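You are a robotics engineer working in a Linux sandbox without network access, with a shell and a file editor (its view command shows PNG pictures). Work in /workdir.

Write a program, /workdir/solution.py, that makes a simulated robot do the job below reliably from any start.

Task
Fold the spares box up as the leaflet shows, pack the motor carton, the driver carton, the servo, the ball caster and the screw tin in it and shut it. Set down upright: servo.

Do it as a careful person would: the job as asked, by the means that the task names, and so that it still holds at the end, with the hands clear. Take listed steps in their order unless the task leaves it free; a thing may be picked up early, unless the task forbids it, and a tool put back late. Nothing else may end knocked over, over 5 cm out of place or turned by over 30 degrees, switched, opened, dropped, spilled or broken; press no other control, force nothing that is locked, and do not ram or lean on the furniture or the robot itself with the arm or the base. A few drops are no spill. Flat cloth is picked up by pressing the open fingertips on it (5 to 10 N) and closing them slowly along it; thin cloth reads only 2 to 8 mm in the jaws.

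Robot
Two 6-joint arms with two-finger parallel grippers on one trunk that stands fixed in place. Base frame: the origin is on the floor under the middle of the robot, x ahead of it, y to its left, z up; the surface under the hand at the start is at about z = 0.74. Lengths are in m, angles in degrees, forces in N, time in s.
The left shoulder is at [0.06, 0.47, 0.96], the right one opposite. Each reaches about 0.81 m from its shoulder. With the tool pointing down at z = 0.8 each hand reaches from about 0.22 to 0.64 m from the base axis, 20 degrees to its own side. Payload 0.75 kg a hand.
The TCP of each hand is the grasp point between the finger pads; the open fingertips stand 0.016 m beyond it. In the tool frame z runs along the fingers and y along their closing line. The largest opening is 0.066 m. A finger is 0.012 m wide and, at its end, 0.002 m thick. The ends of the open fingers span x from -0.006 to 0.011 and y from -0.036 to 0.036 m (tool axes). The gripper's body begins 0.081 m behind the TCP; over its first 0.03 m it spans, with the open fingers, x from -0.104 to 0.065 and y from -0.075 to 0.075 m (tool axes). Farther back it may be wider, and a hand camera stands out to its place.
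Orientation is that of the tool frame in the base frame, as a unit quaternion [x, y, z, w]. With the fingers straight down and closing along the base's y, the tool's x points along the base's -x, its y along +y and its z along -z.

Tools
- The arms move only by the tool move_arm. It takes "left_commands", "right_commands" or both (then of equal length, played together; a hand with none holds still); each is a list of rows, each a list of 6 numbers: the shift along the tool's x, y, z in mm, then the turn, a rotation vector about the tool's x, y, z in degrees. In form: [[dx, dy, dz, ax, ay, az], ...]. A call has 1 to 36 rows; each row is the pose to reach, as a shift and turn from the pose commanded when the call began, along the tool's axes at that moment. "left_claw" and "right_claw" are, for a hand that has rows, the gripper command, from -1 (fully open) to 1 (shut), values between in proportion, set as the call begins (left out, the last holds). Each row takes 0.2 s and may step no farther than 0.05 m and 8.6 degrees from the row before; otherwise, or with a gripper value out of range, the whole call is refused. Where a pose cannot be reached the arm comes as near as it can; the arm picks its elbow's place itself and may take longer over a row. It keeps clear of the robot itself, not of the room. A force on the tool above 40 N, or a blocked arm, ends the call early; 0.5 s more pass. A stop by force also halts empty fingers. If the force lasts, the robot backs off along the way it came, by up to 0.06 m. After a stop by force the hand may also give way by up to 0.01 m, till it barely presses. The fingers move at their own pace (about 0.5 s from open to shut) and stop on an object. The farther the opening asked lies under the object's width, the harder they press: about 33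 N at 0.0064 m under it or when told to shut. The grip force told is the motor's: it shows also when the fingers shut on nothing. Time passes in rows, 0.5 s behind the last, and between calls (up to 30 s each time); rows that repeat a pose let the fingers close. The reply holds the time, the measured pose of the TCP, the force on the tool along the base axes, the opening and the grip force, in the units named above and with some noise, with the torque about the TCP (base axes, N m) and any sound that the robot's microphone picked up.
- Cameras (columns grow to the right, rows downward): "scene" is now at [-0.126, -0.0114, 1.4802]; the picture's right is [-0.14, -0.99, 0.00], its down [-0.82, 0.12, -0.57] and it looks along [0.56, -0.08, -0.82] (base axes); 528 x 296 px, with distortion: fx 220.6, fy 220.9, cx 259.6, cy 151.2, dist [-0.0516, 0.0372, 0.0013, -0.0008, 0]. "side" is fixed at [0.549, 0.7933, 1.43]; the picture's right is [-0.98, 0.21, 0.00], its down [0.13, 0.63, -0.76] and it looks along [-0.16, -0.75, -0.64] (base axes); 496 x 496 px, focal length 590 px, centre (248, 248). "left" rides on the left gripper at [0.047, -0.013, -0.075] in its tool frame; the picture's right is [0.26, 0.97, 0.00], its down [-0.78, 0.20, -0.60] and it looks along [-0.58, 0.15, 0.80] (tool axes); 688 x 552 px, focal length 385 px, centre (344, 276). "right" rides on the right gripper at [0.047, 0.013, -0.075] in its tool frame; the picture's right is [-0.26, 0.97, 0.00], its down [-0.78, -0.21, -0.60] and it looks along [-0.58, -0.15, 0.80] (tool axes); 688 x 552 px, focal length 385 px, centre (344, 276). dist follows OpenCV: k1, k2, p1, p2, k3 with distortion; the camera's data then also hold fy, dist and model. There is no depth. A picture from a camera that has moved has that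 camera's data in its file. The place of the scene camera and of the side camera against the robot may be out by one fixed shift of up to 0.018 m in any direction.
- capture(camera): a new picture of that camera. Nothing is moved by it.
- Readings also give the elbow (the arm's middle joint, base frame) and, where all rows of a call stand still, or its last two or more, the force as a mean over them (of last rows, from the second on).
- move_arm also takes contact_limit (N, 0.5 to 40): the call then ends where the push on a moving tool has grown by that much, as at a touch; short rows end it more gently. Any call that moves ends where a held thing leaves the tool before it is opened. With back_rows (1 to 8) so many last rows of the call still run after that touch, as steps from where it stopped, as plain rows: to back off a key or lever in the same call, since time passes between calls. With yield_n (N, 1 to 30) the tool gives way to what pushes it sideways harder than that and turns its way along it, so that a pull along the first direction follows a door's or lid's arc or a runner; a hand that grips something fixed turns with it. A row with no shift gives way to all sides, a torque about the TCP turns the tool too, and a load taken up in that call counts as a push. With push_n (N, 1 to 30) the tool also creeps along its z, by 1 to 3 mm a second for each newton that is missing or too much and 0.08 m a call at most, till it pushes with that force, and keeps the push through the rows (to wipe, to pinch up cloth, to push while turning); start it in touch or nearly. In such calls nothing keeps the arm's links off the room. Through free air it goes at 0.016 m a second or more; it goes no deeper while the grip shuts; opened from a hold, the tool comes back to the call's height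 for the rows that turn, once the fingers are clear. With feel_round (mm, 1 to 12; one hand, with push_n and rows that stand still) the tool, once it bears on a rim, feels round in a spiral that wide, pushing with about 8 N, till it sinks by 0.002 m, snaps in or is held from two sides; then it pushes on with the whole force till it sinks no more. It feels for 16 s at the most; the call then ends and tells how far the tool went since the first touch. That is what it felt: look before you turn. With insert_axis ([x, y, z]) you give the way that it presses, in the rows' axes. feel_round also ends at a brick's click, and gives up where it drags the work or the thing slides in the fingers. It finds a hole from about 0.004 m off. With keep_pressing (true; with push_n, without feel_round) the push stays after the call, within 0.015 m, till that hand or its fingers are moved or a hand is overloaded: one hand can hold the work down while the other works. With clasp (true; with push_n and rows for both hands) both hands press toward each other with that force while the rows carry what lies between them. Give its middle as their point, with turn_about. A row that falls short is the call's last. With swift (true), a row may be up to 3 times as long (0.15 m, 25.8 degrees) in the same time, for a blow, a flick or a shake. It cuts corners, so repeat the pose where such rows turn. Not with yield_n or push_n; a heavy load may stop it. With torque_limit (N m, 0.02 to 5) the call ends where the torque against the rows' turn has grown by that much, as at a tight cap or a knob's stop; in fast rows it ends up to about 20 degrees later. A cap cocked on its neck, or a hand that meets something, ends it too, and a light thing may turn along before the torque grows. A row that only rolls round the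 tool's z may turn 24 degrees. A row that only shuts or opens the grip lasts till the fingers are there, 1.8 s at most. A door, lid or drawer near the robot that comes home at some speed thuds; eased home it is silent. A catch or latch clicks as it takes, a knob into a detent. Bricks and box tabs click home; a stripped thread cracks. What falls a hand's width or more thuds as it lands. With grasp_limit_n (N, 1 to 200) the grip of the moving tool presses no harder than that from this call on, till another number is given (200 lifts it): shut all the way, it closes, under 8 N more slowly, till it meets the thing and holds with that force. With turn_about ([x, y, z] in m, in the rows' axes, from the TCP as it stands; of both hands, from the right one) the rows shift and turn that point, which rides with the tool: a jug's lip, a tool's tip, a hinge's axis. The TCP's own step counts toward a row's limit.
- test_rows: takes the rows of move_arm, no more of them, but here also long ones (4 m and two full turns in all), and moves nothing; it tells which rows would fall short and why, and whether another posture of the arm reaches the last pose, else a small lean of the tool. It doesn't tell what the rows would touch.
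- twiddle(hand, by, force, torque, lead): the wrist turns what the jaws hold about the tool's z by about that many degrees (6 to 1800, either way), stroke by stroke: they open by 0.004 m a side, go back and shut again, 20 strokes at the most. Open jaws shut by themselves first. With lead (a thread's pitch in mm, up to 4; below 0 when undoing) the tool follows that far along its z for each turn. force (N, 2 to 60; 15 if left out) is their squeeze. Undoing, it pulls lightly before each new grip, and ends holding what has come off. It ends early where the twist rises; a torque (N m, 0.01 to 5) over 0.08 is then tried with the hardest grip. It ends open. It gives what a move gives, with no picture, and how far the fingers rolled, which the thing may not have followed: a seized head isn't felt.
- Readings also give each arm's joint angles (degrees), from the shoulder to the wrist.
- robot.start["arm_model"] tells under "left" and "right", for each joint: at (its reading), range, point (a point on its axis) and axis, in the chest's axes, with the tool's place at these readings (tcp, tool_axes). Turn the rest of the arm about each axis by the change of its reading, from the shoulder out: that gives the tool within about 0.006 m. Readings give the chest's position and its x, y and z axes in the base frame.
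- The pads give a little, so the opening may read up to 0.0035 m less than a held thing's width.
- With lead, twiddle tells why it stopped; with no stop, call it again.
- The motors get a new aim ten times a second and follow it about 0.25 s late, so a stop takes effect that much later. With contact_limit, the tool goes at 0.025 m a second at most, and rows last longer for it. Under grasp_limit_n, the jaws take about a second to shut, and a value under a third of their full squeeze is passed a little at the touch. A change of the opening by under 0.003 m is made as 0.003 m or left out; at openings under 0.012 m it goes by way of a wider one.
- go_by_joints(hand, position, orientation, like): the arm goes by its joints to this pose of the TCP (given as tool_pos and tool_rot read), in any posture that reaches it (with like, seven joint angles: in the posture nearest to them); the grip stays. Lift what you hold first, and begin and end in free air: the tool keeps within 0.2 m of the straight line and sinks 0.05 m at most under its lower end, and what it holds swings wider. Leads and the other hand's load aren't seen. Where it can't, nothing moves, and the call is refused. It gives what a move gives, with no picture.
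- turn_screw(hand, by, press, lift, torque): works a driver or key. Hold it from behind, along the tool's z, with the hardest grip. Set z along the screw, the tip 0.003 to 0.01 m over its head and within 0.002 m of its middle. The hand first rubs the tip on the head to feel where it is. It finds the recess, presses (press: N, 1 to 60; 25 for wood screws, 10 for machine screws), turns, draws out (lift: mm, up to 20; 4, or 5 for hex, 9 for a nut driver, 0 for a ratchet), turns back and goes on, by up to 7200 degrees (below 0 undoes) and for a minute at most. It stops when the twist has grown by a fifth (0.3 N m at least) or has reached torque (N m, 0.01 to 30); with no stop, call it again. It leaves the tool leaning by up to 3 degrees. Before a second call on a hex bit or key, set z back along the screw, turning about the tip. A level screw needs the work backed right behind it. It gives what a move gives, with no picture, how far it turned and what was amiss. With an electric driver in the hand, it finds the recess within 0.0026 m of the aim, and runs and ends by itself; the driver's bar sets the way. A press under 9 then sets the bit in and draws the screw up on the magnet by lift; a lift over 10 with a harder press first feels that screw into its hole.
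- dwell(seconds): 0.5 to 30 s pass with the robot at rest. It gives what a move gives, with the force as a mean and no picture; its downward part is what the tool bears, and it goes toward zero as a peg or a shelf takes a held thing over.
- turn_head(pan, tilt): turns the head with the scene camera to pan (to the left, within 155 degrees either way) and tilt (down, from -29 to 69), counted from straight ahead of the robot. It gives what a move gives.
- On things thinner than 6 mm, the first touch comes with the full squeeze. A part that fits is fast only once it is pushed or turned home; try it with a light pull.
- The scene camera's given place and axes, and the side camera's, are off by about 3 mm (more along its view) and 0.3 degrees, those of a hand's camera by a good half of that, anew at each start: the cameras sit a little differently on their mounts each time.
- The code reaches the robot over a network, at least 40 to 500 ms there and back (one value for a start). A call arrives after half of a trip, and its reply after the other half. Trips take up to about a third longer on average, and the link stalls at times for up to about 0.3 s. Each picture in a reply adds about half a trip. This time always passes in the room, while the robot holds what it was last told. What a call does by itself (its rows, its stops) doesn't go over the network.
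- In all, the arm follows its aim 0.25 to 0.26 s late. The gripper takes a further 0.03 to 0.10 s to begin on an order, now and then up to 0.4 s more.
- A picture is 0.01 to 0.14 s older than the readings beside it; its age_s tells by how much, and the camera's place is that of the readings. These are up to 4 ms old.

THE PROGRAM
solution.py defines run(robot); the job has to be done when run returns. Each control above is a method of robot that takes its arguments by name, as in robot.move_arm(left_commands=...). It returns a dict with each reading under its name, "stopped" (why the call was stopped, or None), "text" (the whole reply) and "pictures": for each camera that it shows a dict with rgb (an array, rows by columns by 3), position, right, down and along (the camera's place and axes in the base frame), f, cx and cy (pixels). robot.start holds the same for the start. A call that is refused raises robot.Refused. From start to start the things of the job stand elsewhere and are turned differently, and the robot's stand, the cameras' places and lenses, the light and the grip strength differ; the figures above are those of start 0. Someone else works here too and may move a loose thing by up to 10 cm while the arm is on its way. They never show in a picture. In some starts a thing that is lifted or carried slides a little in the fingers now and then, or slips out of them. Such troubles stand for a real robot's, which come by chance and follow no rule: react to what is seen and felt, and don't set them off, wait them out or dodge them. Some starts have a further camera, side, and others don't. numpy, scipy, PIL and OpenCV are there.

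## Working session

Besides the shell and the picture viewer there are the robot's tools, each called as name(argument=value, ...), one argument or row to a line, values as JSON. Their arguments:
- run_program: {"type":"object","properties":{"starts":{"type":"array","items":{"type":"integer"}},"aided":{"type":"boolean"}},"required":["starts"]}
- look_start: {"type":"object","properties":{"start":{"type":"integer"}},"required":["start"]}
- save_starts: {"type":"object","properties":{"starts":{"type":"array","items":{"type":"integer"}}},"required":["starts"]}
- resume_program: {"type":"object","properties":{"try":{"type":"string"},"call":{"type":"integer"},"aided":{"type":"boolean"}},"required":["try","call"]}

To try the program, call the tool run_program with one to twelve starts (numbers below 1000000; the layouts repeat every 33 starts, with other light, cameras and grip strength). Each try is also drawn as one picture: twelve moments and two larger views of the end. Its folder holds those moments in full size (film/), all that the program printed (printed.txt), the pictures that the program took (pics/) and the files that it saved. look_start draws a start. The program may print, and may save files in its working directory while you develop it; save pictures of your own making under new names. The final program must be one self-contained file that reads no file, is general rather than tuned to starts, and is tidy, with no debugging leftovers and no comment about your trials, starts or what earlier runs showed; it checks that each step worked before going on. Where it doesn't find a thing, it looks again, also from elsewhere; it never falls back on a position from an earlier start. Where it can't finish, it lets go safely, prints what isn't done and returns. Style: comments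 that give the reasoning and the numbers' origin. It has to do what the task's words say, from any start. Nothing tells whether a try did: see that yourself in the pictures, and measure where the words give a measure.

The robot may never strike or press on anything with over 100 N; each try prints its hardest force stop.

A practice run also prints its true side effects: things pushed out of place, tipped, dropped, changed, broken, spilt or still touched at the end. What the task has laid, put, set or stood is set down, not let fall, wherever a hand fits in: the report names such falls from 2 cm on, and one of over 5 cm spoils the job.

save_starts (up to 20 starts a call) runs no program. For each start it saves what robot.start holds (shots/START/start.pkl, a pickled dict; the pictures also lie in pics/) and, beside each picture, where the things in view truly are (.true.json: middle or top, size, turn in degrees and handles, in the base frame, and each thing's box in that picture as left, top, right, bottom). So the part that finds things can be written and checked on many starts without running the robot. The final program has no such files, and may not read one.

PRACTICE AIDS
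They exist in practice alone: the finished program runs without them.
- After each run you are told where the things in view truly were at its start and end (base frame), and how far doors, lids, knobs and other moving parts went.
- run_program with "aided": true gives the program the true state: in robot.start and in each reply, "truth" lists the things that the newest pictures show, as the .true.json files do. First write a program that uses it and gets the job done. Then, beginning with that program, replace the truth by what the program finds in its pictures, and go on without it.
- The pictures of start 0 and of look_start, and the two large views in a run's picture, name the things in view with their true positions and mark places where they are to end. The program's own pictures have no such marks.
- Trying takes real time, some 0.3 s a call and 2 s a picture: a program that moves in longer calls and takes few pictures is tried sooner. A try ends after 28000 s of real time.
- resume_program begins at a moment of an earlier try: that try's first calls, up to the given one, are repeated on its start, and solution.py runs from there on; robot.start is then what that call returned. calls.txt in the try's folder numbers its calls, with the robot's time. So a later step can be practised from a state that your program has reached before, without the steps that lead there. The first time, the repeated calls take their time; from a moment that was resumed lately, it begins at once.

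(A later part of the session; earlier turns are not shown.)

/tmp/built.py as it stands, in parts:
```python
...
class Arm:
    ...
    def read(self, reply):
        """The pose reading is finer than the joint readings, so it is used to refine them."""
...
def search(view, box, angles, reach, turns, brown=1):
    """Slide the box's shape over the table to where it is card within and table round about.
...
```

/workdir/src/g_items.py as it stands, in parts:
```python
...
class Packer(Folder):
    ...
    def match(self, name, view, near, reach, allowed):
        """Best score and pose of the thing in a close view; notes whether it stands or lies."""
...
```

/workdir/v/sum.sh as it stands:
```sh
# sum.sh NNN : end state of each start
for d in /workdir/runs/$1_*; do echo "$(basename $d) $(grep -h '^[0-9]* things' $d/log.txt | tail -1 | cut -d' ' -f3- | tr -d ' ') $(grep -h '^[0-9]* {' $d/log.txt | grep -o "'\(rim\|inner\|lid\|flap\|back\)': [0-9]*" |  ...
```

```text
truly, at the start (base frame, m): spares box middle [0.437, 0.299, 0.741], turned 24.0 degrees; motor carton middle [0.531, -0.027, 0.755], turned -164.0 degrees; spares box inside top [0.437, 0.301, 0.743], turned 24.0 degrees; driver carton middle [0.383, -0.127, 0.749], turned 79.0 degrees; servo middle [0.551, 0.057, 0.755], turned -178.0 degrees; ball caster middle [0.271, 0.001, 0.751], turned 55.0 degrees; screw tin middle [0.399, -0.011, 0.75], turned 163.0 degrees; spares box left side middle [0.333, 0.252, 0.741], turned to 0.0 degrees (shut 90.0, open 0.0); spares box left front ear middle [0.375, 0.159, 0.741], turned to -0.0 degrees (shut 90.0, open 0.0); spares box front wall middle [0.478, 0.208, 0.741], turned to -0.0 degrees (shut 90.0, open 0.0); spares box left back ear middle [0.293,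 0.342, 0.741], turned to 0.0 degrees (shut 90.0, open 0.0); spares box wall top middle [0.489, 0.185, 0.741], turned to -0.0 degrees (shut 90.0, open 0.0); spares box inner wall middle [0.499, 0.162, 0.741], turned to 0.0 degrees (shut 90.0, open 0.0); spares box back wall middle [0.397, 0.39, 0.741], turned to -0.0 degrees (shut 90.0, open 0.0); red plug middle [0.331, -0.18, 0.746], turned -90.0 degrees; spares box right side middle [0.541, 0.346, 0.741], turned to 0.0 degrees (shut 90.0, open 0.0)
truly, at the end (base frame, m): spares box middle [0.357, 0.002, 0.741], turned 0.0 degrees; motor carton middle [0.409, 0.008, 0.758], turned -90.0 degrees; spares box inside top [0.357, 0.004, 0.743], turned 0.0 degrees; driver carton middle [0.313, -0.017, 0.752], turned 90.0 degrees; servo middle [0.564, 0.046, 0.755], turned -157.0 degrees; ball caster middle [0.363, 0.042, 0.754], turned 40.0 degrees; screw tin middle [0.311, 0.04, 0.753], turned 169.0 degrees; yellow plug middle [0.582, -0.257, 0.747], turned -80.0 degrees; orange plug middle [0.579, -0.225, 0.746], turned -90.0 degrees; green plug middle [0.579, -0.315, 0.746], turned -90.0 degrees; red plug middle [0.579, -0.18, 0.746], turned -90.0 degrees; yellow lead middle [0.459, -0.268, 0.743]; orange lead middle [0.455, -0.227, 0.743]; green lead middle [0.455, -0.317, 0.743]; red lead middle [0.455, -0.182, 0.743]; spares box right front ear middle [0.421, -0.072, 0.765], turned to 89.6 degrees (shut 90.0, open 0.0)
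truly, parts that move: spares box left side turns from 90 (shut) to 0 (open) degrees: 0 at the start, -0.1 to 130.6 on the way, 88.8 at the end; spares box left front ear turns from 90 (shut) to 0 (open) degrees: -0 at the start, -0.8 to 140.9 on the way, 89.6 at the end; spares box front wall turns from 90 (shut) to 0 (open) degrees: -0 at the start, -1 to 91.3 on the way, 89.4 at the end; spares box left back ear turns from 90 (shut) to 0 (open) degrees: 0 at the start, 0 to 142.5 on the way, 83.8 at the end; spares box wall top turns from 90 (shut) to 0 (open) degrees: -0 at the start, -0.2 to 96.7 on the way, 82 at the end; spares box inner wall turns from 90 (shut) to 0 (open) degrees: 0 at the start, 0 to 108.5 on the way, 97 at the end; spares box back wall turns from 90 (shut) to 0 (open) degrees: -0 at the start, -2.7 to 80.9 on the way, 34.9 at the end; spares box right side turns from 90 (shut) to 0 (open) degrees: 0 at the start, -0.1 to 131.1 on the way, 88.8 at the end
beginning the step anew: the motor carton has been moved
beginning the step anew: stopped in row 1 (left hand): the force on the tool passed its limit at 40 N (the readings are from after the stop); the commanded pose is now the measured one
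beginning the step anew: the servo is not between the fingers
beginning the step anew: the servo is not between the fingers
beginning the step anew: the servo is not between the fingers
beginning the step anew: the servo is not between the fingers
beginning the step anew: the servo is not between the fingers
beginning the step anew: the servo is not between the fingers
beginning the step anew: the servo is not between the fingers
beginning the step anew: the servo is not between the fingers
beginning the step anew: the servo is not between the fingers
beginning the step anew: the servo is not between the fingers
beginning the step anew: the servo is not between the fingers
beginning the step anew: the servo is not between the fingers
beginning the step anew: the servo is not between the fingers
beginning the step anew: the servo is not between the fingers
beginning the step anew: the servo is not between the fingers

start 162: the program ran to its end; ended at 1710 s after 855 calls; force stops 0; side effects: none; picture: runs/071_start162/film.png
truly, at the start (base frame, m): spares box middle [0.416, -0.039, 0.741], turned 6.0 degrees; motor carton middle [0.556, -0.265, 0.755], turned 115.0 degrees; spares box inside top [0.416, -0.037, 0.743], turned 6.0 degrees; driver carton middle [0.462, -0.276, 0.749], turned 13.0 degrees; servo middle [0.66, -0.171, 0.755], turned 114.0 degrees; ball caster middle [0.66, -0.259, 0.751], turned 177.0 degrees; screw tin middle [0.301, -0.25, 0.75], turned -87.0 degrees; spares box back wall middle [0.407, 0.06, 0.741], turned to -0.0 degrees (shut 90.0, open 0.0); spares box left back ear middle [0.293, 0.048, 0.741], turned to 0.0 degrees (shut 90.0, open 0.0); spares box left side middle [0.303, -0.05, 0.741],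 turned to 0.0 degrees (shut 90.0, open 0.0); spares box left lid wing middle [0.294, 0.146, 0.741], turned to 0.0 degrees (shut 90.0, open 0.0); spares box lid middle [0.397, 0.154, 0.741], turned to 0.0 degrees (shut 90.0, open 0.0); red plug middle [0.331, -0.38, 0.746], turned -90.0 degrees; orange plug middle [0.331, -0.425, 0.746], turned -90.0 degrees; spares box right back ear middle [0.52, 0.07, 0.741], turned to 0.0 degrees (shut 90.0, open 0.0); spares box front wall middle [0.426, -0.138, 0.741], turned to -0.0 degrees (shut 90.0, open 0.0)
truly, at the end (base frame, m): green plug middle [0.331, -0.515, 0.746], turned -90.0 degrees; yellow plug middle [0.331, -0.47, 0.746], turned -90.0 degrees; orange plug middle [0.331, -0.425, 0.746], turned -90.0 degrees; red plug middle [0.331, -0.38, 0.746], turned -90.0 degrees; green lead middle [0.455, -0.517, 0.743]; yellow lead middle [0.455, -0.472, 0.743]; orange lead middle [0.455, -0.427, 0.743]; red lead middle [0.455, -0.382, 0.743]; orange t-shirt middle [0.533, 0.64, 0.77], its own corners (two of the hem, then the upper outer ends) [[0.456, 0.66, 0.742], [0.522, 0.611, 0.745], [0.521, 0.554, 0.741], [0.478, 0.729, 0.741]], the middle of its top edge [0.632, 0.615, 0.749], 18% lying open; green plug middle [0.579, -0.515, 0.746], turned -90.0 degrees; yellow plug middle [0.579, -0.47, 0.746], turned -90.0 degrees; orange plug middle [0.579, -0.425, 0.746], turned -90.0 degrees; red plug middle [0.579, -0.38, 0.746], turned -90.0 degrees
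truly, parts that move: spares box back wall turns from 90 (shut) to 0 (open) degrees: -0 at the start, -2.7 to 90.6 on the way, 87.2 at the end; spares box left back ear turns from 90 (shut) to 0 (open) degrees: 0 at the start, 0 to 142.4 on the way, 89.5 at the end; spares box left side turns from 90 (shut) to 0 (open) degrees: 0 at the start, -0.1 to 130.1 on the way, 88.8 at the end; spares box left lid wing turns from 90 (shut) to 0 (open) degrees: 0 at the start, -0.1 to 144.4 on the way, 87.5 at the end; spares box lid turns from 90 (shut) to 0 (open) degrees: 0 at the start, -0.6 to 93.5 on the way, 93.5 at the end; spares box right back ear turns from 90 (shut) to 0 (open) degrees: 0 at the start, 0 to 142.3 on the way, 89.8 at the end; spares box front wall turns from 90 (shut) to 0 (open) degrees: -0 at the start, -0.9 to 91.1 on the way, 89.4 at the end; spares box inner wall turns from 90 (shut) to 0 (open) degrees: 0 at the start, 0 to 109.4 on the way, 90.9 at the end

start 163: the program ran to its end; ended at 1018 s after 570 calls; force stops 1, the hardest at 40 N; side effects: none; picture: runs/071_start163/film.png
truly, at the start (base frame, m): spares box middle [0.383, 0.235, 0.741], turned 16.0 degrees; motor carton middle [0.547, -0.06, 0.755], turned 22.0 degrees; spares box inside top [0.383, 0.237, 0.743], turned 16.0 degrees; driver carton middle [0.403, -0.006, 0.749], turned -151.0 degrees; servo middle [0.293, -0.127, 0.755], turned 9.0 degrees; ball caster middle [0.275, -0.001, 0.751], turned 32.0 degrees; screw tin middle [0.381, -0.098, 0.75], turned -97.0 degrees; red plug middle [0.281, -0.18, 0.746], turned -90.0 degrees; red lead middle [0.405, -0.182, 0.743]; spares box front wall middle [0.411, 0.14, 0.741], turned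 to -0.0 degrees (shut 90.0, open 0.0); orange plug middle [0.281, -0.225, 0.746], turned -90.0 degrees; spares box left side middle [0.274, 0.203, 0.741], turned to 0.0 degrees (shut 90.0, open 0.0); spares box wall top middle [0.418, 0.115, 0.741], turned to -0.0 degrees (shut 90.0, open 0.0); orange lead middle [0.405, -0.227, 0.743]; spares box left front ear middle [0.302, 0.106, 0.741], turned to -0.0 degrees (shut 90.0, open 0.0); spares box inner wall middle [0.425, 0.09, 0.741], turned to 0.0 degrees (shut 90.0, open 0.0)
truly, at the end (base frame, m): spares box middle [0.35, -0.468, 0.806], turned -4.0 degrees; motor carton middle [0.429, -0.145, 0.755], turned 1.0 degrees; spares box inside top [0.35, -0.466, 0.807], turned -4.0 degrees; driver carton middle [0.585, -0.057, 0.749], turned -134.0 degrees; servo middle [0.293, -0.127, 0.755], turned 8.0 degrees; ball caster middle [0.638, -0.104, 0.751], turned -57.0 degrees; screw tin middle [0.605, -0.216, 0.75], turned -105.0 degrees; spares box inner wall middle [0.345, -0.555, 0.857], turned to 65.3 degrees (shut 90.0, open 0.0); spares box wall top middle [0.343, -0.575, 0.845], turned to 45.8 degrees (shut 90.0, open 0.0); spares box left front ear middle [0.277, -0.537, 0.84], turned to 83.5 degrees (shut 90.0, open 0.0); spares box front wall middle [0.344, -0.56, 0.826], turned to 43.9 degrees (shut 90.0, open 0.0); spares box left side middle [0.255, -0.459, 0.832], turned to 77.4 degrees (shut 90.0, open 0.0); spares box right front ear middle [0.414, -0.549, 0.834], turned to 82.4 degrees (shut 90.0, open 0.0); spares box left back ear middle [0.286, -0.385, 0.833], turned to 83.8 degrees (shut 90.0, open 0.0); spares box right side middle [0.447, -0.474, 0.824], turned to 78.0 degrees (shut 90.0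, open 0.0); spares box right back ear middle [0.429, -0.395, 0.827], turned to 79.7 degrees (shut 90.0, open 0.0)
truly, parts that move: spares box front wall turns from 90 (shut) to 0 (open) degrees: -0 at the start, -1.6 to 90.9 on the way, 43.9 at the end; spares box left side turns from 90 (shut) to 0 (open) degrees: 0 at the start, -0.2 to 130.3 on the way, 77.4 at the end; spares box wall top turns from 90 (shut) to 0 (open) degrees: -0 at the start, -0.2 to 98 on the way, 45.8 at the end; spares box left front ear turns from 90 (shut) to 0 (open) degrees: -0 at the start, -1.3 to 141.7 on the way, 83.5 at the end; spares box inner wall turns from 90 (shut) to 0 (open) degrees: 0 at the start, 0 to 122.5 on the way, 65.3 at the end; spares box lid flap turns from 90 (shut) to 0 (open) degrees: 0 at the start, 0 to 0 on the way, 0 at the end; spares box lid turns from 90 (shut) to 0 (open) degrees: 0 at the start, -0.6 to 3.1 on the way, 0 at the end; spares box right lid wing turns from 90 (shut) to 0 (open) degrees: 0 at the start, 0 to 0.3 on the way, 0.2 at the end
beginning the step anew: stopped in row 5 (right hand): the force on the tool passed its limit at 40 N (the readings are from after the stop); the commanded pose is now the measured one
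beginning the step anew: the box does not look as it should
beginning the step anew: the box does not look as it should
beginning the step anew: the box does not look as it should
beginning the step anew: the box does not look as it should
beginning the step anew: the box does not look as it should
beginning the step anew: the box does not look as it should

start 165: the program ran to its end; ended at 1837 s after 934 calls; force stops 0; side effects: none; picture: runs/071_start165/film.png
truly, at the start (base frame, m): spares box middle [0.387, 0.093, 0.741], turned -21.0 degrees; motor carton middle [0.637, -0.116, 0.755], turned 4.0 degrees; spares box inside top [0.388, 0.095, 0.743], turned -21.0 degrees; driver carton middle [0.627, -0.183, 0.749], turned 158.0 degrees; servo middle [0.398, -0.131, 0.755], turned -71.0 degrees; ball caster middle [0.308, -0.104, 0.751], turned -174.0 degrees; screw tin middle [0.315, -0.173, 0.75], turned 165.0 degrees; spares box left side middle [0.28, 0.133, 0.741], turned to 0.0 degrees (shut 90.0, open 0.0); spares box front wall middle [0.352, 0.0, 0.741], turned to -0.0 degrees (shut 90.0, open 0.0); spares box left front ear middle [0.245, 0.038, 0.741], turned to -0.0 degrees (shut 90.0, open 0.0); spares box back wall middle [0.422, 0.186, 0.741], turned to -0.0 degrees (shut 90.0, open 0.0); spares box wall top middle [0.343, -0.024, 0.741], turned to -0.0 degrees (shut 90.0, open 0.0); spares box left back ear middle [0.315, 0.226, 0.741], turned to 0.0 degrees (shut 90.0, open 0.0); spares box inner wall middle [0.334, -0.048, 0.741], turned to 0.0 degrees (shut 90.0, open 0.0); spares box right side middle [0.494, 0.053, 0.741], turned to 0.0 degrees (shut 90.0, open 0.0); red plug middle [0.331, -0.28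, 0.746], turned -90.0 degrees
truly, at the end (base frame, m): green plug middle [0.331, -0.415, 0.746], turned -90.0 degrees; yellow plug middle [0.335, -0.368, 0.746], turned -83.0 degrees; green lead middle [0.455, -0.417, 0.743]; orange plug middle [0.331, -0.325, 0.746], turned -90.0 degrees; yellow lead middle [0.459, -0.367, 0.743]; orange lead middle [0.455, -0.327, 0.743]; red plug middle [0.331, -0.28, 0.746], turned -90.0 degrees; red lead middle [0.455, -0.282, 0.743]; green plug middle [0.579, -0.415, 0.746], turned -90.0 degrees; yellow plug middle [0.583, -0.37, 0.746], turned -91.0 degrees; orange t-shirt middle [0.533, 0.74, 0.77], its own corners (two of the hem, then the upper outer ends) [[0.455, 0.761, 0.742], [0.522, 0.711, 0.745], [0.521, 0.654, 0.741], [0.478, 0.829, 0.741]], the middle of its top edge [0.632, 0.715, 0.749], 18% lying open; orange plug middle [0.579, -0.325, 0.746], turned -90.0 degrees; red plug middle [0.579, -0.28, 0.746], turned -90.0 degrees
truly, parts that move: spares box left side turns from 90 (shut) to 0 (open) degrees: 0 at the start, -0.1 to 132.6 on the way, 88.6 at the end; spares box front wall turns from 90 (shut) to 0 (open) degrees: -0 at the start, -0.3 to 91.4 on the way, 89.4 at the end; spares box left front ear turns from 90 (shut) to 0 (open) degrees: -0 at the start, -0.8 to 141.7 on the way, 89.6 at the end; spares box back wall turns from 90 (shut) to 0 (open) degrees: -0 at the start, -1.4 to 90.6 on the way, 87.2 at the end; spares box wall top turns from 90 (shut) to 0 (open) degrees: -0 at the start, -0.1 to 97.4 on the way, 84.8 at the end; spares box left back ear turns from 90 (shut) to 0 (open) degrees: 0 at the start, 0 to 142.2 on the way, 89.4 at the end; spares box inner wall turns from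 90 (shut) to 0 (open) degrees: 0 at the start, 0 to 109 on the way, 95.7 at the end; spares box right side turns from 90 (shut) to 0 (open) degrees: 0 at the start, -0.1 to 131.3 on the way, 89.1 at the end
beginning the step anew: the servo is not between the fingers
beginning the step anew: the servo is not between the fingers
beginning the step anew: the servo is not between the fingers

start 166: the program ran to its end; ended at 1473 s after 832 calls; force stops 0; side effects: none; picture: runs/071_start166/film.png
truly, at the start (base frame, m): spares box middle [0.421, 0.02, 0.741], turned -11.0 degrees; motor carton middle [0.689, -0.227, 0.755], turned 96.0 degrees; spares box inside top [0.422, 0.022, 0.743], turned -11.0 degrees; driver carton middle [0.583, -0.258, 0.749], turned -175.0 degrees; servo middle [0.5, -0.241, 0.755], turned -101.0 degrees; ball caster middle [0.375, -0.223, 0.751], turned -18.0 degrees; screw tin middle [0.277, -0.206, 0.75], turned 168.0 degrees; red plug middle [0.331, -0.38, 0.746], turned -90.0 degrees; spares box left side middle [0.309, 0.042, 0.741], turned to 0.0 degrees (shut 90.0, open 0.0); orange plug middle [0.331, -0.425, 0.746], turned -90.0 degrees; red lead middle [0.455, -0.382, 0.743]; spares box left front ear middle [0.29, -0.058, 0.741], turned to -0.0 degrees (shut 90.0, open 0.0); spares box front wall middle [0.402, -0.077, 0.741], turned to -0.0 degrees (shut 90.0, open 0.0); spares box left back ear middle [0.329, 0.139, 0.741], turned to 0.0 degrees (shut 90.0, open 0.0); yellow plug middle [0.331, -0.47, 0.746], turned -90.0 degrees; orange lead middle [0.455, -0.427, 0.743]
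truly, at the end (base frame, m): green plug middle [0.331, -0.515, 0.746], turned -90.0 degrees; yellow plug middle [0.331, -0.47, 0.746], turned -90.0 degrees; orange plug middle [0.331, -0.425, 0.746], turned -90.0 degrees; red plug middle [0.331, -0.38, 0.746], turned -90.0 degrees; green lead middle [0.455, -0.517, 0.743]; yellow lead middle [0.455, -0.472, 0.743]; orange lead middle [0.455, -0.427, 0.743]; red lead middle [0.455, -0.382, 0.743]; orange t-shirt middle [0.533, 0.64, 0.77], its own corners (two of the hem, then the upper outer ends) [[0.456, 0.66, 0.742], [0.522, 0.611, 0.745], [0.521, 0.554, 0.741], [0.478, 0.729, 0.741]], the middle of its top edge [0.632, 0.615, 0.749], 18% lying open; green plug middle [0.579, -0.515, 0.746], turned -90.0 degrees; yellow plug middle [0.579, -0.47, 0.746], turned -90.0 degrees; orange plug middle [0.579, -0.425, 0.746], turned -90.0 degrees; red plug middle [0.579, -0.38, 0.746], turned -90.0 degrees
truly, parts that move: spares box left side turns from 90 (shut) to 0 (open) degrees: 0 at the start, -0.1 to 130.7 on the way, 88.7 at the end; spares box left front ear turns from 90 (shut) to 0 (open) degrees: -0 at the start, -1.2 to 141 on the way, 89.6 at the end; spares box front wall turns from 90 (shut) to 0 (open) degrees: -0 at the start, -1.3 to 90.7 on the way, 89.5 at the end; spares box left back ear turns from 90 (shut) to 0 (open) degrees: 0 at the start, 0 to 142.3 on the way, 90.1 at the end; spares box inner wall turns from 90 (shut) to 0 (open) degrees: 0 at the start, 0 to 109.3 on the way, 97.3 at the end; spares box back wall turns from 90 (shut) to 0 (open) degrees: -0 at the start, -1.3 to 90.6 on the way, 87.6 at the end; spares box lid turns from 90 (shut) to 0 (open) degrees: 0 at the start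, -3.1 to 92.8 on the way, 92.8 at the end; spares box left lid wing turns from 90 (shut) to 0 (open) degrees: 0 at the start, -0.2 to 143.7 on the way, 87.5 at the end

start 167: the program ran to its end; ended at 2338 s after 1090 calls; force stops 0; side effects: wd yellow lead b is still touched; picture: runs/071_start167/film.png
truly, at the start (base frame, m): spares box middle [0.472, 0.051, 0.741], turned 7.0 degrees; motor carton middle [0.593, -0.204, 0.755], turned 101.0 degrees; spares box inside top [0.471, 0.053, 0.743], turned 7.0 degrees; driver carton middle [0.699, -0.168, 0.749], turned -162.0 degrees; servo middle [0.515, -0.177, 0.755], turned -170.0 degrees; ball caster middle [0.365, -0.178, 0.751], turned -113.0 degrees; screw tin middle [0.309, -0.072, 0.75], turned -150.0 degrees; spares box left side middle [0.358, 0.037, 0.741], turned to 0.0 degrees (shut 90.0, open 0.0); spares box left back ear middle [0.346, 0.135, 0.741], turned to 0.0 degrees (shut 90.0, open 0.0); spares box left front ear middle [0.371, -0.064, 0.741], turned to -0.0 degrees (shut 90.0, open 0.0); spares box back wall middle [0.459, 0.15, 0.741], turned to -0.0 degrees (shut 90.0, open 0.0); red plug middle [0.331, -0.28, 0.746], turned -90.0 degrees; red lead middle [0.455, -0.282, 0.743]; spares box left lid wing middle [0.344, 0.233, 0.741], turned to 0.0 degrees (shut 90.0, open 0.0); spares box front wall middle [0.484, -0.047, 0.741], turned to -0.0 degrees (shut 90.0, open 0.0); orange plug middle [0.331, -0.325, 0.746], turned -90.0 degrees
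truly, at the end (base frame, m): spares box middle [0.361, 0.043, 0.741], turned 0.0 degrees; motor carton middle [0.412, 0.051, 0.758], turned 89.0 degrees; spares box inside top [0.361, 0.045, 0.743], turned 0.0 degrees; driver carton middle [0.317, 0.021, 0.752], turned -89.0 degrees; servo middle [0.515, -0.177, 0.755], turned -170.0 degrees; ball caster middle [0.368, 0.088, 0.756], turned -89.0 degrees; screw tin middle [0.314, 0.08, 0.753], turned -144.0 degrees; yellow plug middle [0.581, -0.359, 0.746], turned -92.0 degrees; orange plug middle [0.579, -0.325, 0.746], turned -90.0 degrees; green plug middle [0.579, -0.415, 0.746], turned -90.0 degrees; red plug middle [0.579, -0.28, 0.746], turned -90.0 degrees; yellow lead middle [0.458, -0.365, 0.743]; orange lead middle [0.455, -0.327, 0.743]; green lead middle [0.455, -0.417, 0.743]; red lead middle [0.455, -0.282, 0.743]; yellow plug middle [0.334, -0.37, 0.746], turned -86.0 degrees
truly, parts that move: spares box left side turns from 90 (shut) to 0 (open) degrees: 0 at the start, -0.1 to 130.3 on the way, 88.5 at the end; spares box left back ear turns from 90 (shut) to 0 (open) degrees: 0 at the start, 0 to 142.5 on the way, 84.2 at the end; spares box left front ear turns from 90 (shut) to 0 (open) degrees: -0 at the start, -1.2 to 141 on the way, 89.6 at the end; spares box back wall turns from 90 (shut) to 0 (open) degrees: -0 at the start, -1.3 to 83.2 on the way, 35 at the end; spares box left lid wing turns from 90 (shut) to 0 (open) degrees: 0 at the start, -0.2 to 142.4 on the way, 84.9 at the end; spares box front wall turns from 90 (shut) to 0 (open) degrees: -0 at the start, -1.8 to 91.2 on the way, 89.6 at the end; spares box inner wall turns from 90 (shut) to 0 (open) degrees: 0 at the start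, 0 to 110.5 on the way, 105.6 at the end; spares box wall top turns from 90 (shut) to 0 (open) degrees: -0 at the start, -0.1 to 90.4 on the way, 73.1 at the end
beginning the step anew: the ball caster has been moved
beginning the step anew: the servo is not between the fingers
beginning the step anew: the servo is not between the fingers
beginning the step anew: the servo is not between the fingers
beginning the step anew: the servo is not between the fingers
beginning the step anew: the servo is not between the fingers
beginning the step anew: the servo is not between the fingers
beginning the step anew: the servo is not between the fingers
beginning the step anew: the servo is not between the fingers
beginning the step anew: the servo is not between the fingers
beginning the step anew: the servo is not between the fingers
beginning the step anew: the servo is not between the fingers
```

```bash
cd /workdir; sh v/sum.sh 071 | cut -c1-220; grep -n "MARK 3" runs/071_start163/log.txt; awk '/MARK 3/{f=1} f' runs/071_start163/log.txt | cut -c1-170 | head -70
```

```text
071_start155 screw[-47,35,13]ball[6,43,16]t92motor[52,7,18]drive[-48,-25,12]servo[6,-19,18] inner:97 flap:86 rim:84 lid:92 back:88  3U t1750 cpu84
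071_start156 screw[-43,37,13]ball[9,42,16]t93motor[52,8,18]drive[-46,-21,12]servo[245,-189,15]  16U t1972 cpu135
071_start157 screw[-46,37,13]ball[7,39,16]t92motor[54,8,18]drive[-46,-19,12]servo[5,-21,18] back:87 rim:87 inner:94 lid:93 flap:85  0U t1673 cpu72
071_start158 screw[-46,38,13]ball[6,39,14]motor[52,4,18]drive[-46,-22,12]servo[5,-24,18] back:87 rim:89 lid:93 flap:85 inner:92  0U t1750 cpu97
071_start159 screw[-46,35,13]ball[6,38,14]motor[50,2,18]drive[-48,-23,12]servo[-2,-151,15]  13U t1977 cpu150
071_start160 screw[-47,37,13]ball[7,42,16]t92motor[51,10,18]drive[-46,-20,12]servo[7,-21,18] flap:85 back:87 lid:93 rim:85 inner:96  0U t1527 cpu75
071_start161 screw[-46,38,13]ball[6,40,14]motor[52,6,18]drive[-44,-19,12]servo[207,44,15]  18U t2283 cpu152
071_start162 screw[-45,39,13]ball[7,42,14]motor[53,8,18]drive[-45,-19,12]servo[5,-21,18] back:87 lid:94 inner:91 rim:90 flap:84  0U t1682 cpu90
071_start163 screw[236,270,10]ball[261,384,11]motor[55,328,15]drive[204,427,9]servo[-82,336,15]  7U t1053 cpu62
071_start165 screw[-46,38,13]ball[8,43,16]t92motor[53,7,18]drive[-46,-21,12]servo[7,-23,18] back:87 rim:85 inner:96 flap:85 lid:93  4U t1880 cpu89
071_start166 screw[-44,39,13]ball[6,43,16]t92motor[54,9,18]drive[-44,-22,12]servo[6,-21,18] inner:97 back:88 lid:93 flap:85 rim:83  0U t1510 cpu84
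071_start167 screw[-47,37,13]ball[7,45,16]t92motor[51,8,18]drive[-44,-22,12]servo[154,-220,15]  13U t2222 cpu177
81:479 MARK 3 turn the near ears in t880
479 MARK 3 turn the near ears in t880
488 tipped (0.380 0.127 -3 t54) tip[-53, -27, 147] F[-2, 4, 0] w2.5 front=46 nFE=84 back=-1 nBE=91
495 look err(-1.1 1.0 -0.0) front=26/24 nFE=80/84 nBE=80/85 (0.388 0.173 -4)
510 look err(-1.2 0.7 0.1) nFE=80/84 nBE=80/85 (0.392 0.080 0)
522 third (0.385 0.082 1 t1) tip[-18, -123, 69] F[-1, -3, -2] w0.0 front=53 nS=90 rim=6 nFE=87 inner=5 back=0 nBE=85
524 half (0.386 0.082 1) tip[-17, -109, 71] F[4, 3, -1] w44.3 front=75 nS=89 nFE=88 fFE=85
525   press [-1.  0. -0.] [1. 2. 1.] (0.386 0.082 1) tip[-19, -92, 71] F[-8, -11, 6] w44.3 front=86 fS=76 fFE=88
526   press [-1.  1. -1.] [1. 1. 2.] (0.386 0.082 1) tip[-19, -80, 68] F[-8, -14, 7] w44.3 front=91 rim=11 nFE=90 inner=9 fFE=92
527   press [-1.  0. -2.] [1. 1. 2.] (0.386 0.082 1) tip[-19, -69, 63] F[-5, -11, 7] w44.3 rim=24 nFE=94 inner=13 fFE=94
528   press [-0.  2. -3.] [1. 0. 3.] (0.386 0.082 1) tip[-19, -63, 58] F[-7, -14, 8] w44.6 rim=35 nFE=97 fS=77 fFE=97
529   press [-1.  2. -4.] [1. 1. 2.] (0.386 0.082 1) tip[-19, -60, 53] F[-6, -12, 7] w44.6 rim=51 fS=79 fFE=102
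530   press [-1.  2. -5.] [1. 1. 2.] (0.386 0.082 1) tip[-19, -58, 48] F[-8, -15, 7] w44.6 rim=64 fS=83 fFE=104
531   press [-1.  2. -5.] [1. 1. 1.] (0.386 0.082 1) tip[-19, -57, 42] F[-8, -16, 6] w44.6 rim=75 fS=86
532   press [-1.  1. -5.] [1. 1. 2.] (0.386 0.082 1) tip[-19, -58, 38] F[-8, -15, 6] w45.0 rim=82 nFE=91 fS=89 fFE=103
533   press [-1.  0. -5.] [-0.  2.  1.] (0.385 0.082 1) tip[-20, -60, 37] F[-5, -10, 6] w34.7 front=89 rim=92 nFE=90 inner=12 fS=90 fFE=97
534   press [-1.  1. -7.] [-0.  1.  3.] (0.385 0.082 1) tip[-20, -61, 33] F[5, 7, 10] w34.4 nS=90 rim=97 inner=16 fFE=94
535   press [-1.  1. -7.] [-2.  1. -0.] (0.385 0.082 1) tip[-22, -64, 22] F[6, 7, 11] w34.1 rim=98 inner=37 fS=92 fFE=92
536   press [-1. -0. -5.] [-3.  2. -3.] (0.385 0.082 1) tip[-23, -63, 21] F[-10, -15, 5] w34.1 inner=40
537   press [-1. -1. -4.] [-5.  3. -2.] (0.385 0.082 1) tip[-25, -63, 25] F[-12, -19, 5] w34.1 rim=97 inner=39 fFE=90
538   press [-0. -1. -3.] [-1.  3.  2.] (0.386 0.082 1) tip[-21, -60, 20] F[4, 7, 10] w34.4 front=88 inner=41 fS=90
539 # stopped in row 1 (right hand): the held thing left the tool; the commanded pose is now the measured one
540   press [ 0. -1. -4.] [-2.  0.  0.] (0.386 0.081 0) tip[-22, -63, 12] F[-7, -9, 1] w33.2 inner=51 fFE=90
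541   press [ 1. -0. -6.] [0. 3. 6.] (0.386 0.082 1) tip[-20, -60, 13] F[-12, -17, 3] w33.2 inner=49
542   press [ 1. -0. -9.] [1. 3. 8.] (0.387 0.083 1) tip[-19, -60, 13] F[-10, -13, 6] w33.5 
542 narrow (0.387 0.083 1) tip[-19, -60, 13] F[-10, -13, 6] w33.5 
543 squeezed (0.386 0.082 1) tip[-19, -71, 14] F[9, 14, -7] w12.4 front=89 rim=71 inner=102 fS=88
544   press [ 1.  1. -7.] [ 2.  2. 10.] (0.386 0.082 1) tip[-18, -61, 28] F[-15, -26, 2] w33.2 
545   press [ 1.  1. -9.] [-0.  2.  4.] (0.387 0.082 1) tip[-20, -61, 16] F[4, 7, 5] w33.2 
546   press [  1.   1. -10.] [2. 2. 5.] (0.388 0.083 1) tip[-18, -61, 12] F[-14, -22, 6] w31.3 front=87 nS=89 rim=67 inner=82
547   press [  1.   1. -10.] [-1.  1.  1.] (0.387 0.082 1) tip[-21, -62, 6] F[-4, -5, 4] w34.4 rim=68 inner=76
547 narrow (0.387 0.082 1) tip[-21, -62, 6] F[-4, -5, 4] w34.4 
548 # stopped in row 5 (right hand): the force on the tool passed its limit at 40 N (the readings are from after the stop); the commanded pose is now the measured one
548 stop L (0.385 0.073 -1 t1) tip[-91, 22, 17] F[2, -9, 1] w1.9 front=89 rim=37 inner=122
548 stop R (0.385 0.073 -1 t1) tip[-25, -74, 8] F[12, 34, -7] w20.5 
548 UPSET stopped in row 5 (right hand): the force on the tool passed its limit at 40 N (the readings are from after the stop); the commanded pose is now the measured one
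554 things screw[264,226,10] ball [302,337,11] motor[92,306,15] drive[252,386,9] servo[-43,330,15]
555 UPSET the box does not look as it should (0.353 -0.460 3 t43) front=39 nS=78 rim=46 nFE=83 inner=66 fS=78 fFE=82
557 things screw[236,270,10] ball [261,384,11] motor[55,328,15] drive[204,427,9] servo[-82,336,15]
558 UPSET the box does not look as it should (0.350 -0.468 -5 t3) front=44
560 things screw[236,270,10] ball [261,384,11] motor[55,328,15] drive[204,427,9] servo[-82,336,15]
561 UPSET the box does not look as it should (0.350 -0.468 -4 t3) 
563 things screw[236,270,10] ball [261,384,11] motor[55,328,15] drive[204,427,9] servo[-82,336,15]
564 UPSET the box does not look as it should (0.350 -0.468 -4 t3) 
566 things screw[236,270,10] ball [261,384,11] motor[55,328,15] drive[204,427,9] servo[-82,336,15]
567 UPSET the box does not look as it should (0.350 -0.468 -4 t3) 
569 things screw[236,270,10] ball [261,384,11] motor[55,328,15] drive[204,427,9] servo[-82,336,15]
570 UPSET the box does not look as it should (0.350 -0.468 -4 t3) 
File "/workdir/src/h_job.py", line 309, in do | File "/workdir/src/h_job.py", line 303, in insist dev.GiveUp: the step keeps going wrong
570 END t1053 cpu62
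```

```bash
cd /workdir; for d in runs/071_*; do echo == $d; awk '/TOPPL|UPSET in|LYING|File/' $d/log.txt | grep -v "False" | sed -e 's/([0-9. -]*) *$//' | cut -c1-90 | uniq -f1 | head -12; done
```

```text
== runs/071_start155
634 TOPPLE parks
642 UPSET in topple the servo is not between the fingers
663 TOPPLED ball caster 93 [ 0.288 -0.155  0.753] 6.0
676 inspect ball caster 0.78 LYING 
703 inspect ball caster 0.79 LYING 
== runs/071_start156
577 TOPPLE parks
585 UPSET in topple the servo is not between the fingers
592 TOPPLE parks
622 TOPPLED ball caster 93 [ 0.36  -0.202  0.753] -100.0
632 inspect ball caster 0.64 LYING 
658 inspect ball caster 0.69 LYING 
File "/workdir/src/h_job.py", line 309, in do | File "/workdir/src/h_job.py", line 303, in
== runs/071_start157
590 TOPPLE parks
640 TOPPLE failed
659 TOPPLED ball caster 93 [ 0.492 -0.22   0.753] 51.0
691 inspect ball caster 0.83 LYING 
== runs/071_start158
608 TOPPLE parks
637 TOPPLED servo 90 [ 0.399 -0.169  0.75 ] -128.0
640 TOPPLE parks
686 TOPPLE failed
697 inspect servo 0.78 LYING 
== runs/071_start159
600 TOPPLED servo 90 [ 0.443 -0.147  0.75 ] 43.0
603 TOPPLE parks
648 TOPPLE failed
659 inspect servo 0.81 LYING 
802 inspect servo 0.82 LYING 
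File "/workdir/src/h_job.py", line 309, in do | File "/workdir/src/h_job.py", line 303, in
== runs/071_start160
565 TOPPLE parks
595 TOPPLED servo 90 [ 0.447 -0.256  0.75 ] -157.0
611 TOPPLED ball caster 92 [ 0.474 -0.188  0.753] -123.0
621 inspect servo 0.78 LYING 
624 inspect ball caster 0.77 LYING 
651 inspect ball caster 0.78 LYING 
655 inspect ball caster 0.79 LYING 
677 inspect servo 0.80 LYING 
751 inspect servo 0.79 LYING 
== runs/071_start161
717 TOPPLE parks
725 UPSET in topple the servo is not between the fingers
732 TOPPLE parks
780 TOPPLE failed
File "/workdir/src/h_job.py", line 309, in do | File "/workdir/src/h_job.py", line 303, in
== runs/071_start162
569 TOPPLE parks
617 TOPPLE failed
620 TOPPLE parks
669 TOPPLE failed
== runs/071_start163
File "/workdir/src/h_job.py", line 309, in do | File "/workdir/src/h_job.py", line 303, in
== runs/071_start165
612 UPSET in topple the servo is not between the fingers
633 TOPPLED ball caster 93 [ 0.383 -0.183  0.753] -165.0
643 inspect ball caster 0.75 LYING 
670 inspect ball caster 0.77 LYING 
== runs/071_start166
577 TOPPLED servo 90 [ 0.483 -0.238  0.75 ] -80.0
593 TOPPLED ball caster 92 [ 0.38  -0.201  0.753] -23.0
603 inspect servo 0.83 LYING 
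606 inspect ball caster 0.72 LYING 
632 inspect ball caster 0.74 LYING 
724 inspect servo 0.86 LYING 
== runs/071_start167
589 TOPPLE parks
597 UPSET in topple the servo is not between the fingers
619 TOPPLED ball caster 93 [ 0.344 -0.17   0.753] -111.0
653 inspect ball caster 0.77 LYING 
687 inspect ball caster 0.78 LYING 
File "/workdir/src/h_job.py", line 309, in do | File "/workdir/src/h_job.py", line 303, in
```

```bash
cd /workdir; for d in runs/062_* runs/063_* runs/069_* runs/071_*; do python - $d <<'EOF'
import sys,re
L=open(sys.argv[1]+'/log.txt').read().split('\n');ang={};o=[]
for l in L:
    for k,v in re.findall(r' (front|rim|inner)=(-?\d+)(?= |$)',l): ang[k]=v
    m=re.match(r'\d+ (narrow|squeezed|slid) .*tip\[(-?\d+), (-?\d+), (-?\d+)\].* w([\d.]+)',l)
    if m: o.append({'narrow':'n%s/%s,%s'%(m[4],ang['rim'],ang['inner']),'squeezed':'S%s:%s/%s,%s'%(m[4],m[5],ang['rim'],ang['inner']),'slid':'L'}[m[1]])
    if 'heard' in l and 'click' in l: o.append('*'*l.count('click'))
    if 'UPSET' in l and o and 'servo' not in l and '*' not in ''.join(o): o.append('U')
print(sys.argv[1][-3:],' '.join(o)[:130])
EOF
done
```

```text
123 n13/96,47 S16:8.4/71,110 L L L U ** L
124 n5/96,52 S4:8.3/70,110 ** L
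125 n3/97,57 S3:8.3/70,110 ** L
126 n1/96,58 S2:8.1/71,109 ** L
127 n8/97,50 S11:14.6/74,98 n6/74,75 S7:8.3/70,110 L L L ** L
128 n9/96,51 S13:8.3/70,110 L ** L
129 n5/93,57 S4:8.2/72,109 ** L
130 n12/97,49 S11:15.7/76,94 n4/76,72 S7:8.4/71,110 L ** L
131 
151 n4/94,56 S3:8.2/71,109 L ** L
152 n11/92,53 S11:8.3/72,109 L L L L n4/67,84 S2:8.1/71,109 L ** L
153 
132 n11/97,49 S12:17.7/83,82 n1/81,64 S7:22.1/41,116 n4/54,86 S11:28.1/38,108 L L L L U n4/64,88 S2:8.3/70,110 L ** L
133 n11/96,49 S13:8.5/72,108 L ** L
134 n12/96,50 S12:19.7/85,79 n7/84,63 S9:8.3/70,110 L L L L L L L L U U U U U U
135 n3/96,54 S3:8.1/71,109 ** L
136 n5/97,50 S15:16.8/82,84 n6/82,66 S8:8.3/71,109 L ** L
137 n9/97,49 S10:13.4/72,100 n6/70,108 S8:8.3/72,108 ** L
138 n3/94,53 S10:8.4/70,110 L ** L
139 n4/97,55 S4:8.3/70,110 ** L
140 n3/95,58 S2:8.1/71,110 L L ** L
164 
185 n3/96,53 S2:8.2/71,109 ** L
186 n3/96,56 S1:8.0/71,109 L ** L
141 n8/97,50 S14:8.4/71,109 L **
142 n4/96,54 S3:8.4/71,109 ** L
143 n6/96,55 S5:8.1/70,110 L ** L
144 n4/96,56 S3:8.1/71,109 ** L
145 n5/97,52 S4:8.1/72,108 ** L
146 n2/97,55 S2:8.3/70,110 L **
147 n3/95,57 S2:8.2/70,110 ** L
148 n3/95,59 S3:8.4/72,109 L **
149 n2/96,54 S1:8.1/70,110 ** L
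150 n2/94,59 S2:8.2/70,110 ** L
154 n2/96,60 S3:8.3/70,110 ** L
197 n7/97,51 S5:8.1/71,109 L ** L
155 n2/96,59 S2:8.1/70,110 ** L
156 n8/94,53 S5:8.2/71,109 ** L
157 n2/96,55 S2:8.1/71,109 ** L
158 n10/97,48 S12:18.0/83,82 n5/84,65 S8:8.5/71,109 L ** L
159 n4/96,57 S4:8.3/71,110 ** L
160 n4/96,51 S2:8.2/70,110 ** L
161 n4/97,52 S4:8.3/72,108 ** L
162 n7/96,55 S9:8.3/71,109 L **
163 n13/97,49 S14:12.4/71,102 n6/68,76 U U U U U U U
165 n4/97,52 S3:8.2/71,109 ** L
166 n4/97,55 S3:8.0/72,109 ** L
167 n2/88,68 S2:8.1/71,109 ** L
```

```bash
cd /workdir; for d in runs/062_* runs/063_* runs/069_* runs/071_*; do grep -m1 -B7 " narrow " $d/log.txt | grep -v "#" | python -c "
import sys,re
L=sys.stdin.read().split('\n');o=[]
for l in L:
    m=re.search(r'press \[(.*?)\] \[(.*?)\].*tip\[(-?\d+), (-?\d+), (-?\d+)\] F\[(.*?)\]',l)
    if m: o.append('%s,%s p%s'%(m[4],m[5],','.join(str(int(float(x))) for x in m[1].split()[1:])))
if o: print('$d'[-3:],' | '.join(o[-5:]))"; done | awk '{print $(NF-1), $0}' | sort -t, -k2 -n | cut -d' ' -f2- | awk 'NR%3==0 || NR>30'
```

```text
149 -65,22 p-1,-2 | -62,15 p-1,-1 | -62,14 p-1,-2 | -63,5 p-1,-1 | -63,2 p-2,0
157 -64,23 p0,-4 | -60,18 p-1,-2 | -62,14 p-1,-3 | -64,6 p-1,-3 | -64,2 p-1,-2
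185 -64,24 p-1,-3 | -61,18 p-1,-3 | -63,11 p-1,-2 | -62,8 p-1,-2 | -62,3 p-2,-1
148 -63,23 p0,-4 | -61,18 p-1,-3 | -64,12 p0,-3 | -64,6 p0,-3 | -63,3 p0,-2
186 -66,26 p-2,-2 | -61,17 p-1,-2 | -62,10 p-2,-1 | -63,8 p-1,-2 | -64,3 p-1,-1
161 -63,19 p0,-3 | -63,16 p-1,-2 | -61,13 p-1,-2 | -63,5 p-2,-1 | -62,4 p-2,-1
144 -64,24 p-1,-3 | -60,18 p-1,-3 | -62,11 p-1,-2 | -63,5 p-2,-1 | -63,4 p-2,-1
166 -65,25 p-2,-3 | -60,19 p-1,-3 | -64,11 p-1,-3 | -64,6 p0,-3 | -63,4 p0,-2
145 -64,24 p-1,-2 | -60,17 p-1,-2 | -62,10 p-2,-1 | -63,4 p-3,0 | -62,5 p-3,0
143 -65,22 p0,-3 | -60,18 p-2,-2 | -62,13 p-2,-3 | -66,3 p-1,-1 | -62,6 p-1,-2
162 -64,24 p-1,-3 | -60,19 p-1,-3 | -61,15 p-1,-4 | -60,16 p0,-8 | -63,7 p0,-9
197 -64,24 p-1,-2 | -62,16 p-1,-2 | -61,12 p-2,-1 | -62,3 p-3,1 | -63,7 p-1,-1
156 -65,23 p0,-4 | -60,17 p-2,-2 | -61,15 p-2,-3 | -64,3 p-2,-1 | -59,8 p-3,-2
141 -64,24 p0,-5 | -60,22 p-1,-4 | -60,22 p0,-8 | -61,14 p0,-11 | -61,8 p0,-12
127 -64,25 p-1,-3 | -62,19 p0,-3 | -62,13 p0,-4 | -62,11 p0,-5 | -62,8 p0,-7
137 -64,24 p-2,-3 | -61,19 p0,-3 | -62,13 p-1,-4 | -62,9 p0,-4 | -62,9 p0,-6
128 -64,25 p0,-3 | -61,19 p-1,-3 | -60,17 p-1,-5 | -62,3 p-2,-3 | -65,9 p0,-6
158 -64,23 p0,-2 | -62,18 p0,-3 | -62,12 p0,-3 | -62,12 p0,-5 | -61,10 p0,-7
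133 -63,21 p0,-4 | -61,22 p0,-4 | -61,21 p1,-8 | -61,17 p2,-12 | -61,11 p2,-15
152 -63,20 p1,-5 | -61,18 p-1,-2 | -63,10 p-1,-1 | -62,15 p0,-5 | -61,11 p0,-7
132 -63,24 p-2,-3 | -62,22 p1,-5 | -61,13 p0,-5 | -61,11 p-1,-6 | -62,11 p0,-8
130 -65,25 p-1,-3 | -62,18 p-1,-3 | -61,10 p-1,-2 | -61,13 p0,-5 | -60,12 p1,-8
134 -64,25 p-1,-3 | -61,21 p0,-4 | -64,5 p-1,-1 | -62,11 p-1,-3 | -61,12 p0,-5
123 -63,24 p-1,-2 | -61,17 p-2,-2 | -61,15 p-1,-3 | -61,14 p0,-7 | -60,13 p1,-10
163 -63,25 p-1,-4 | -60,20 p-1,-3 | -63,12 p-1,-4 | -60,13 p0,-6 | -60,13 p0,-9
```

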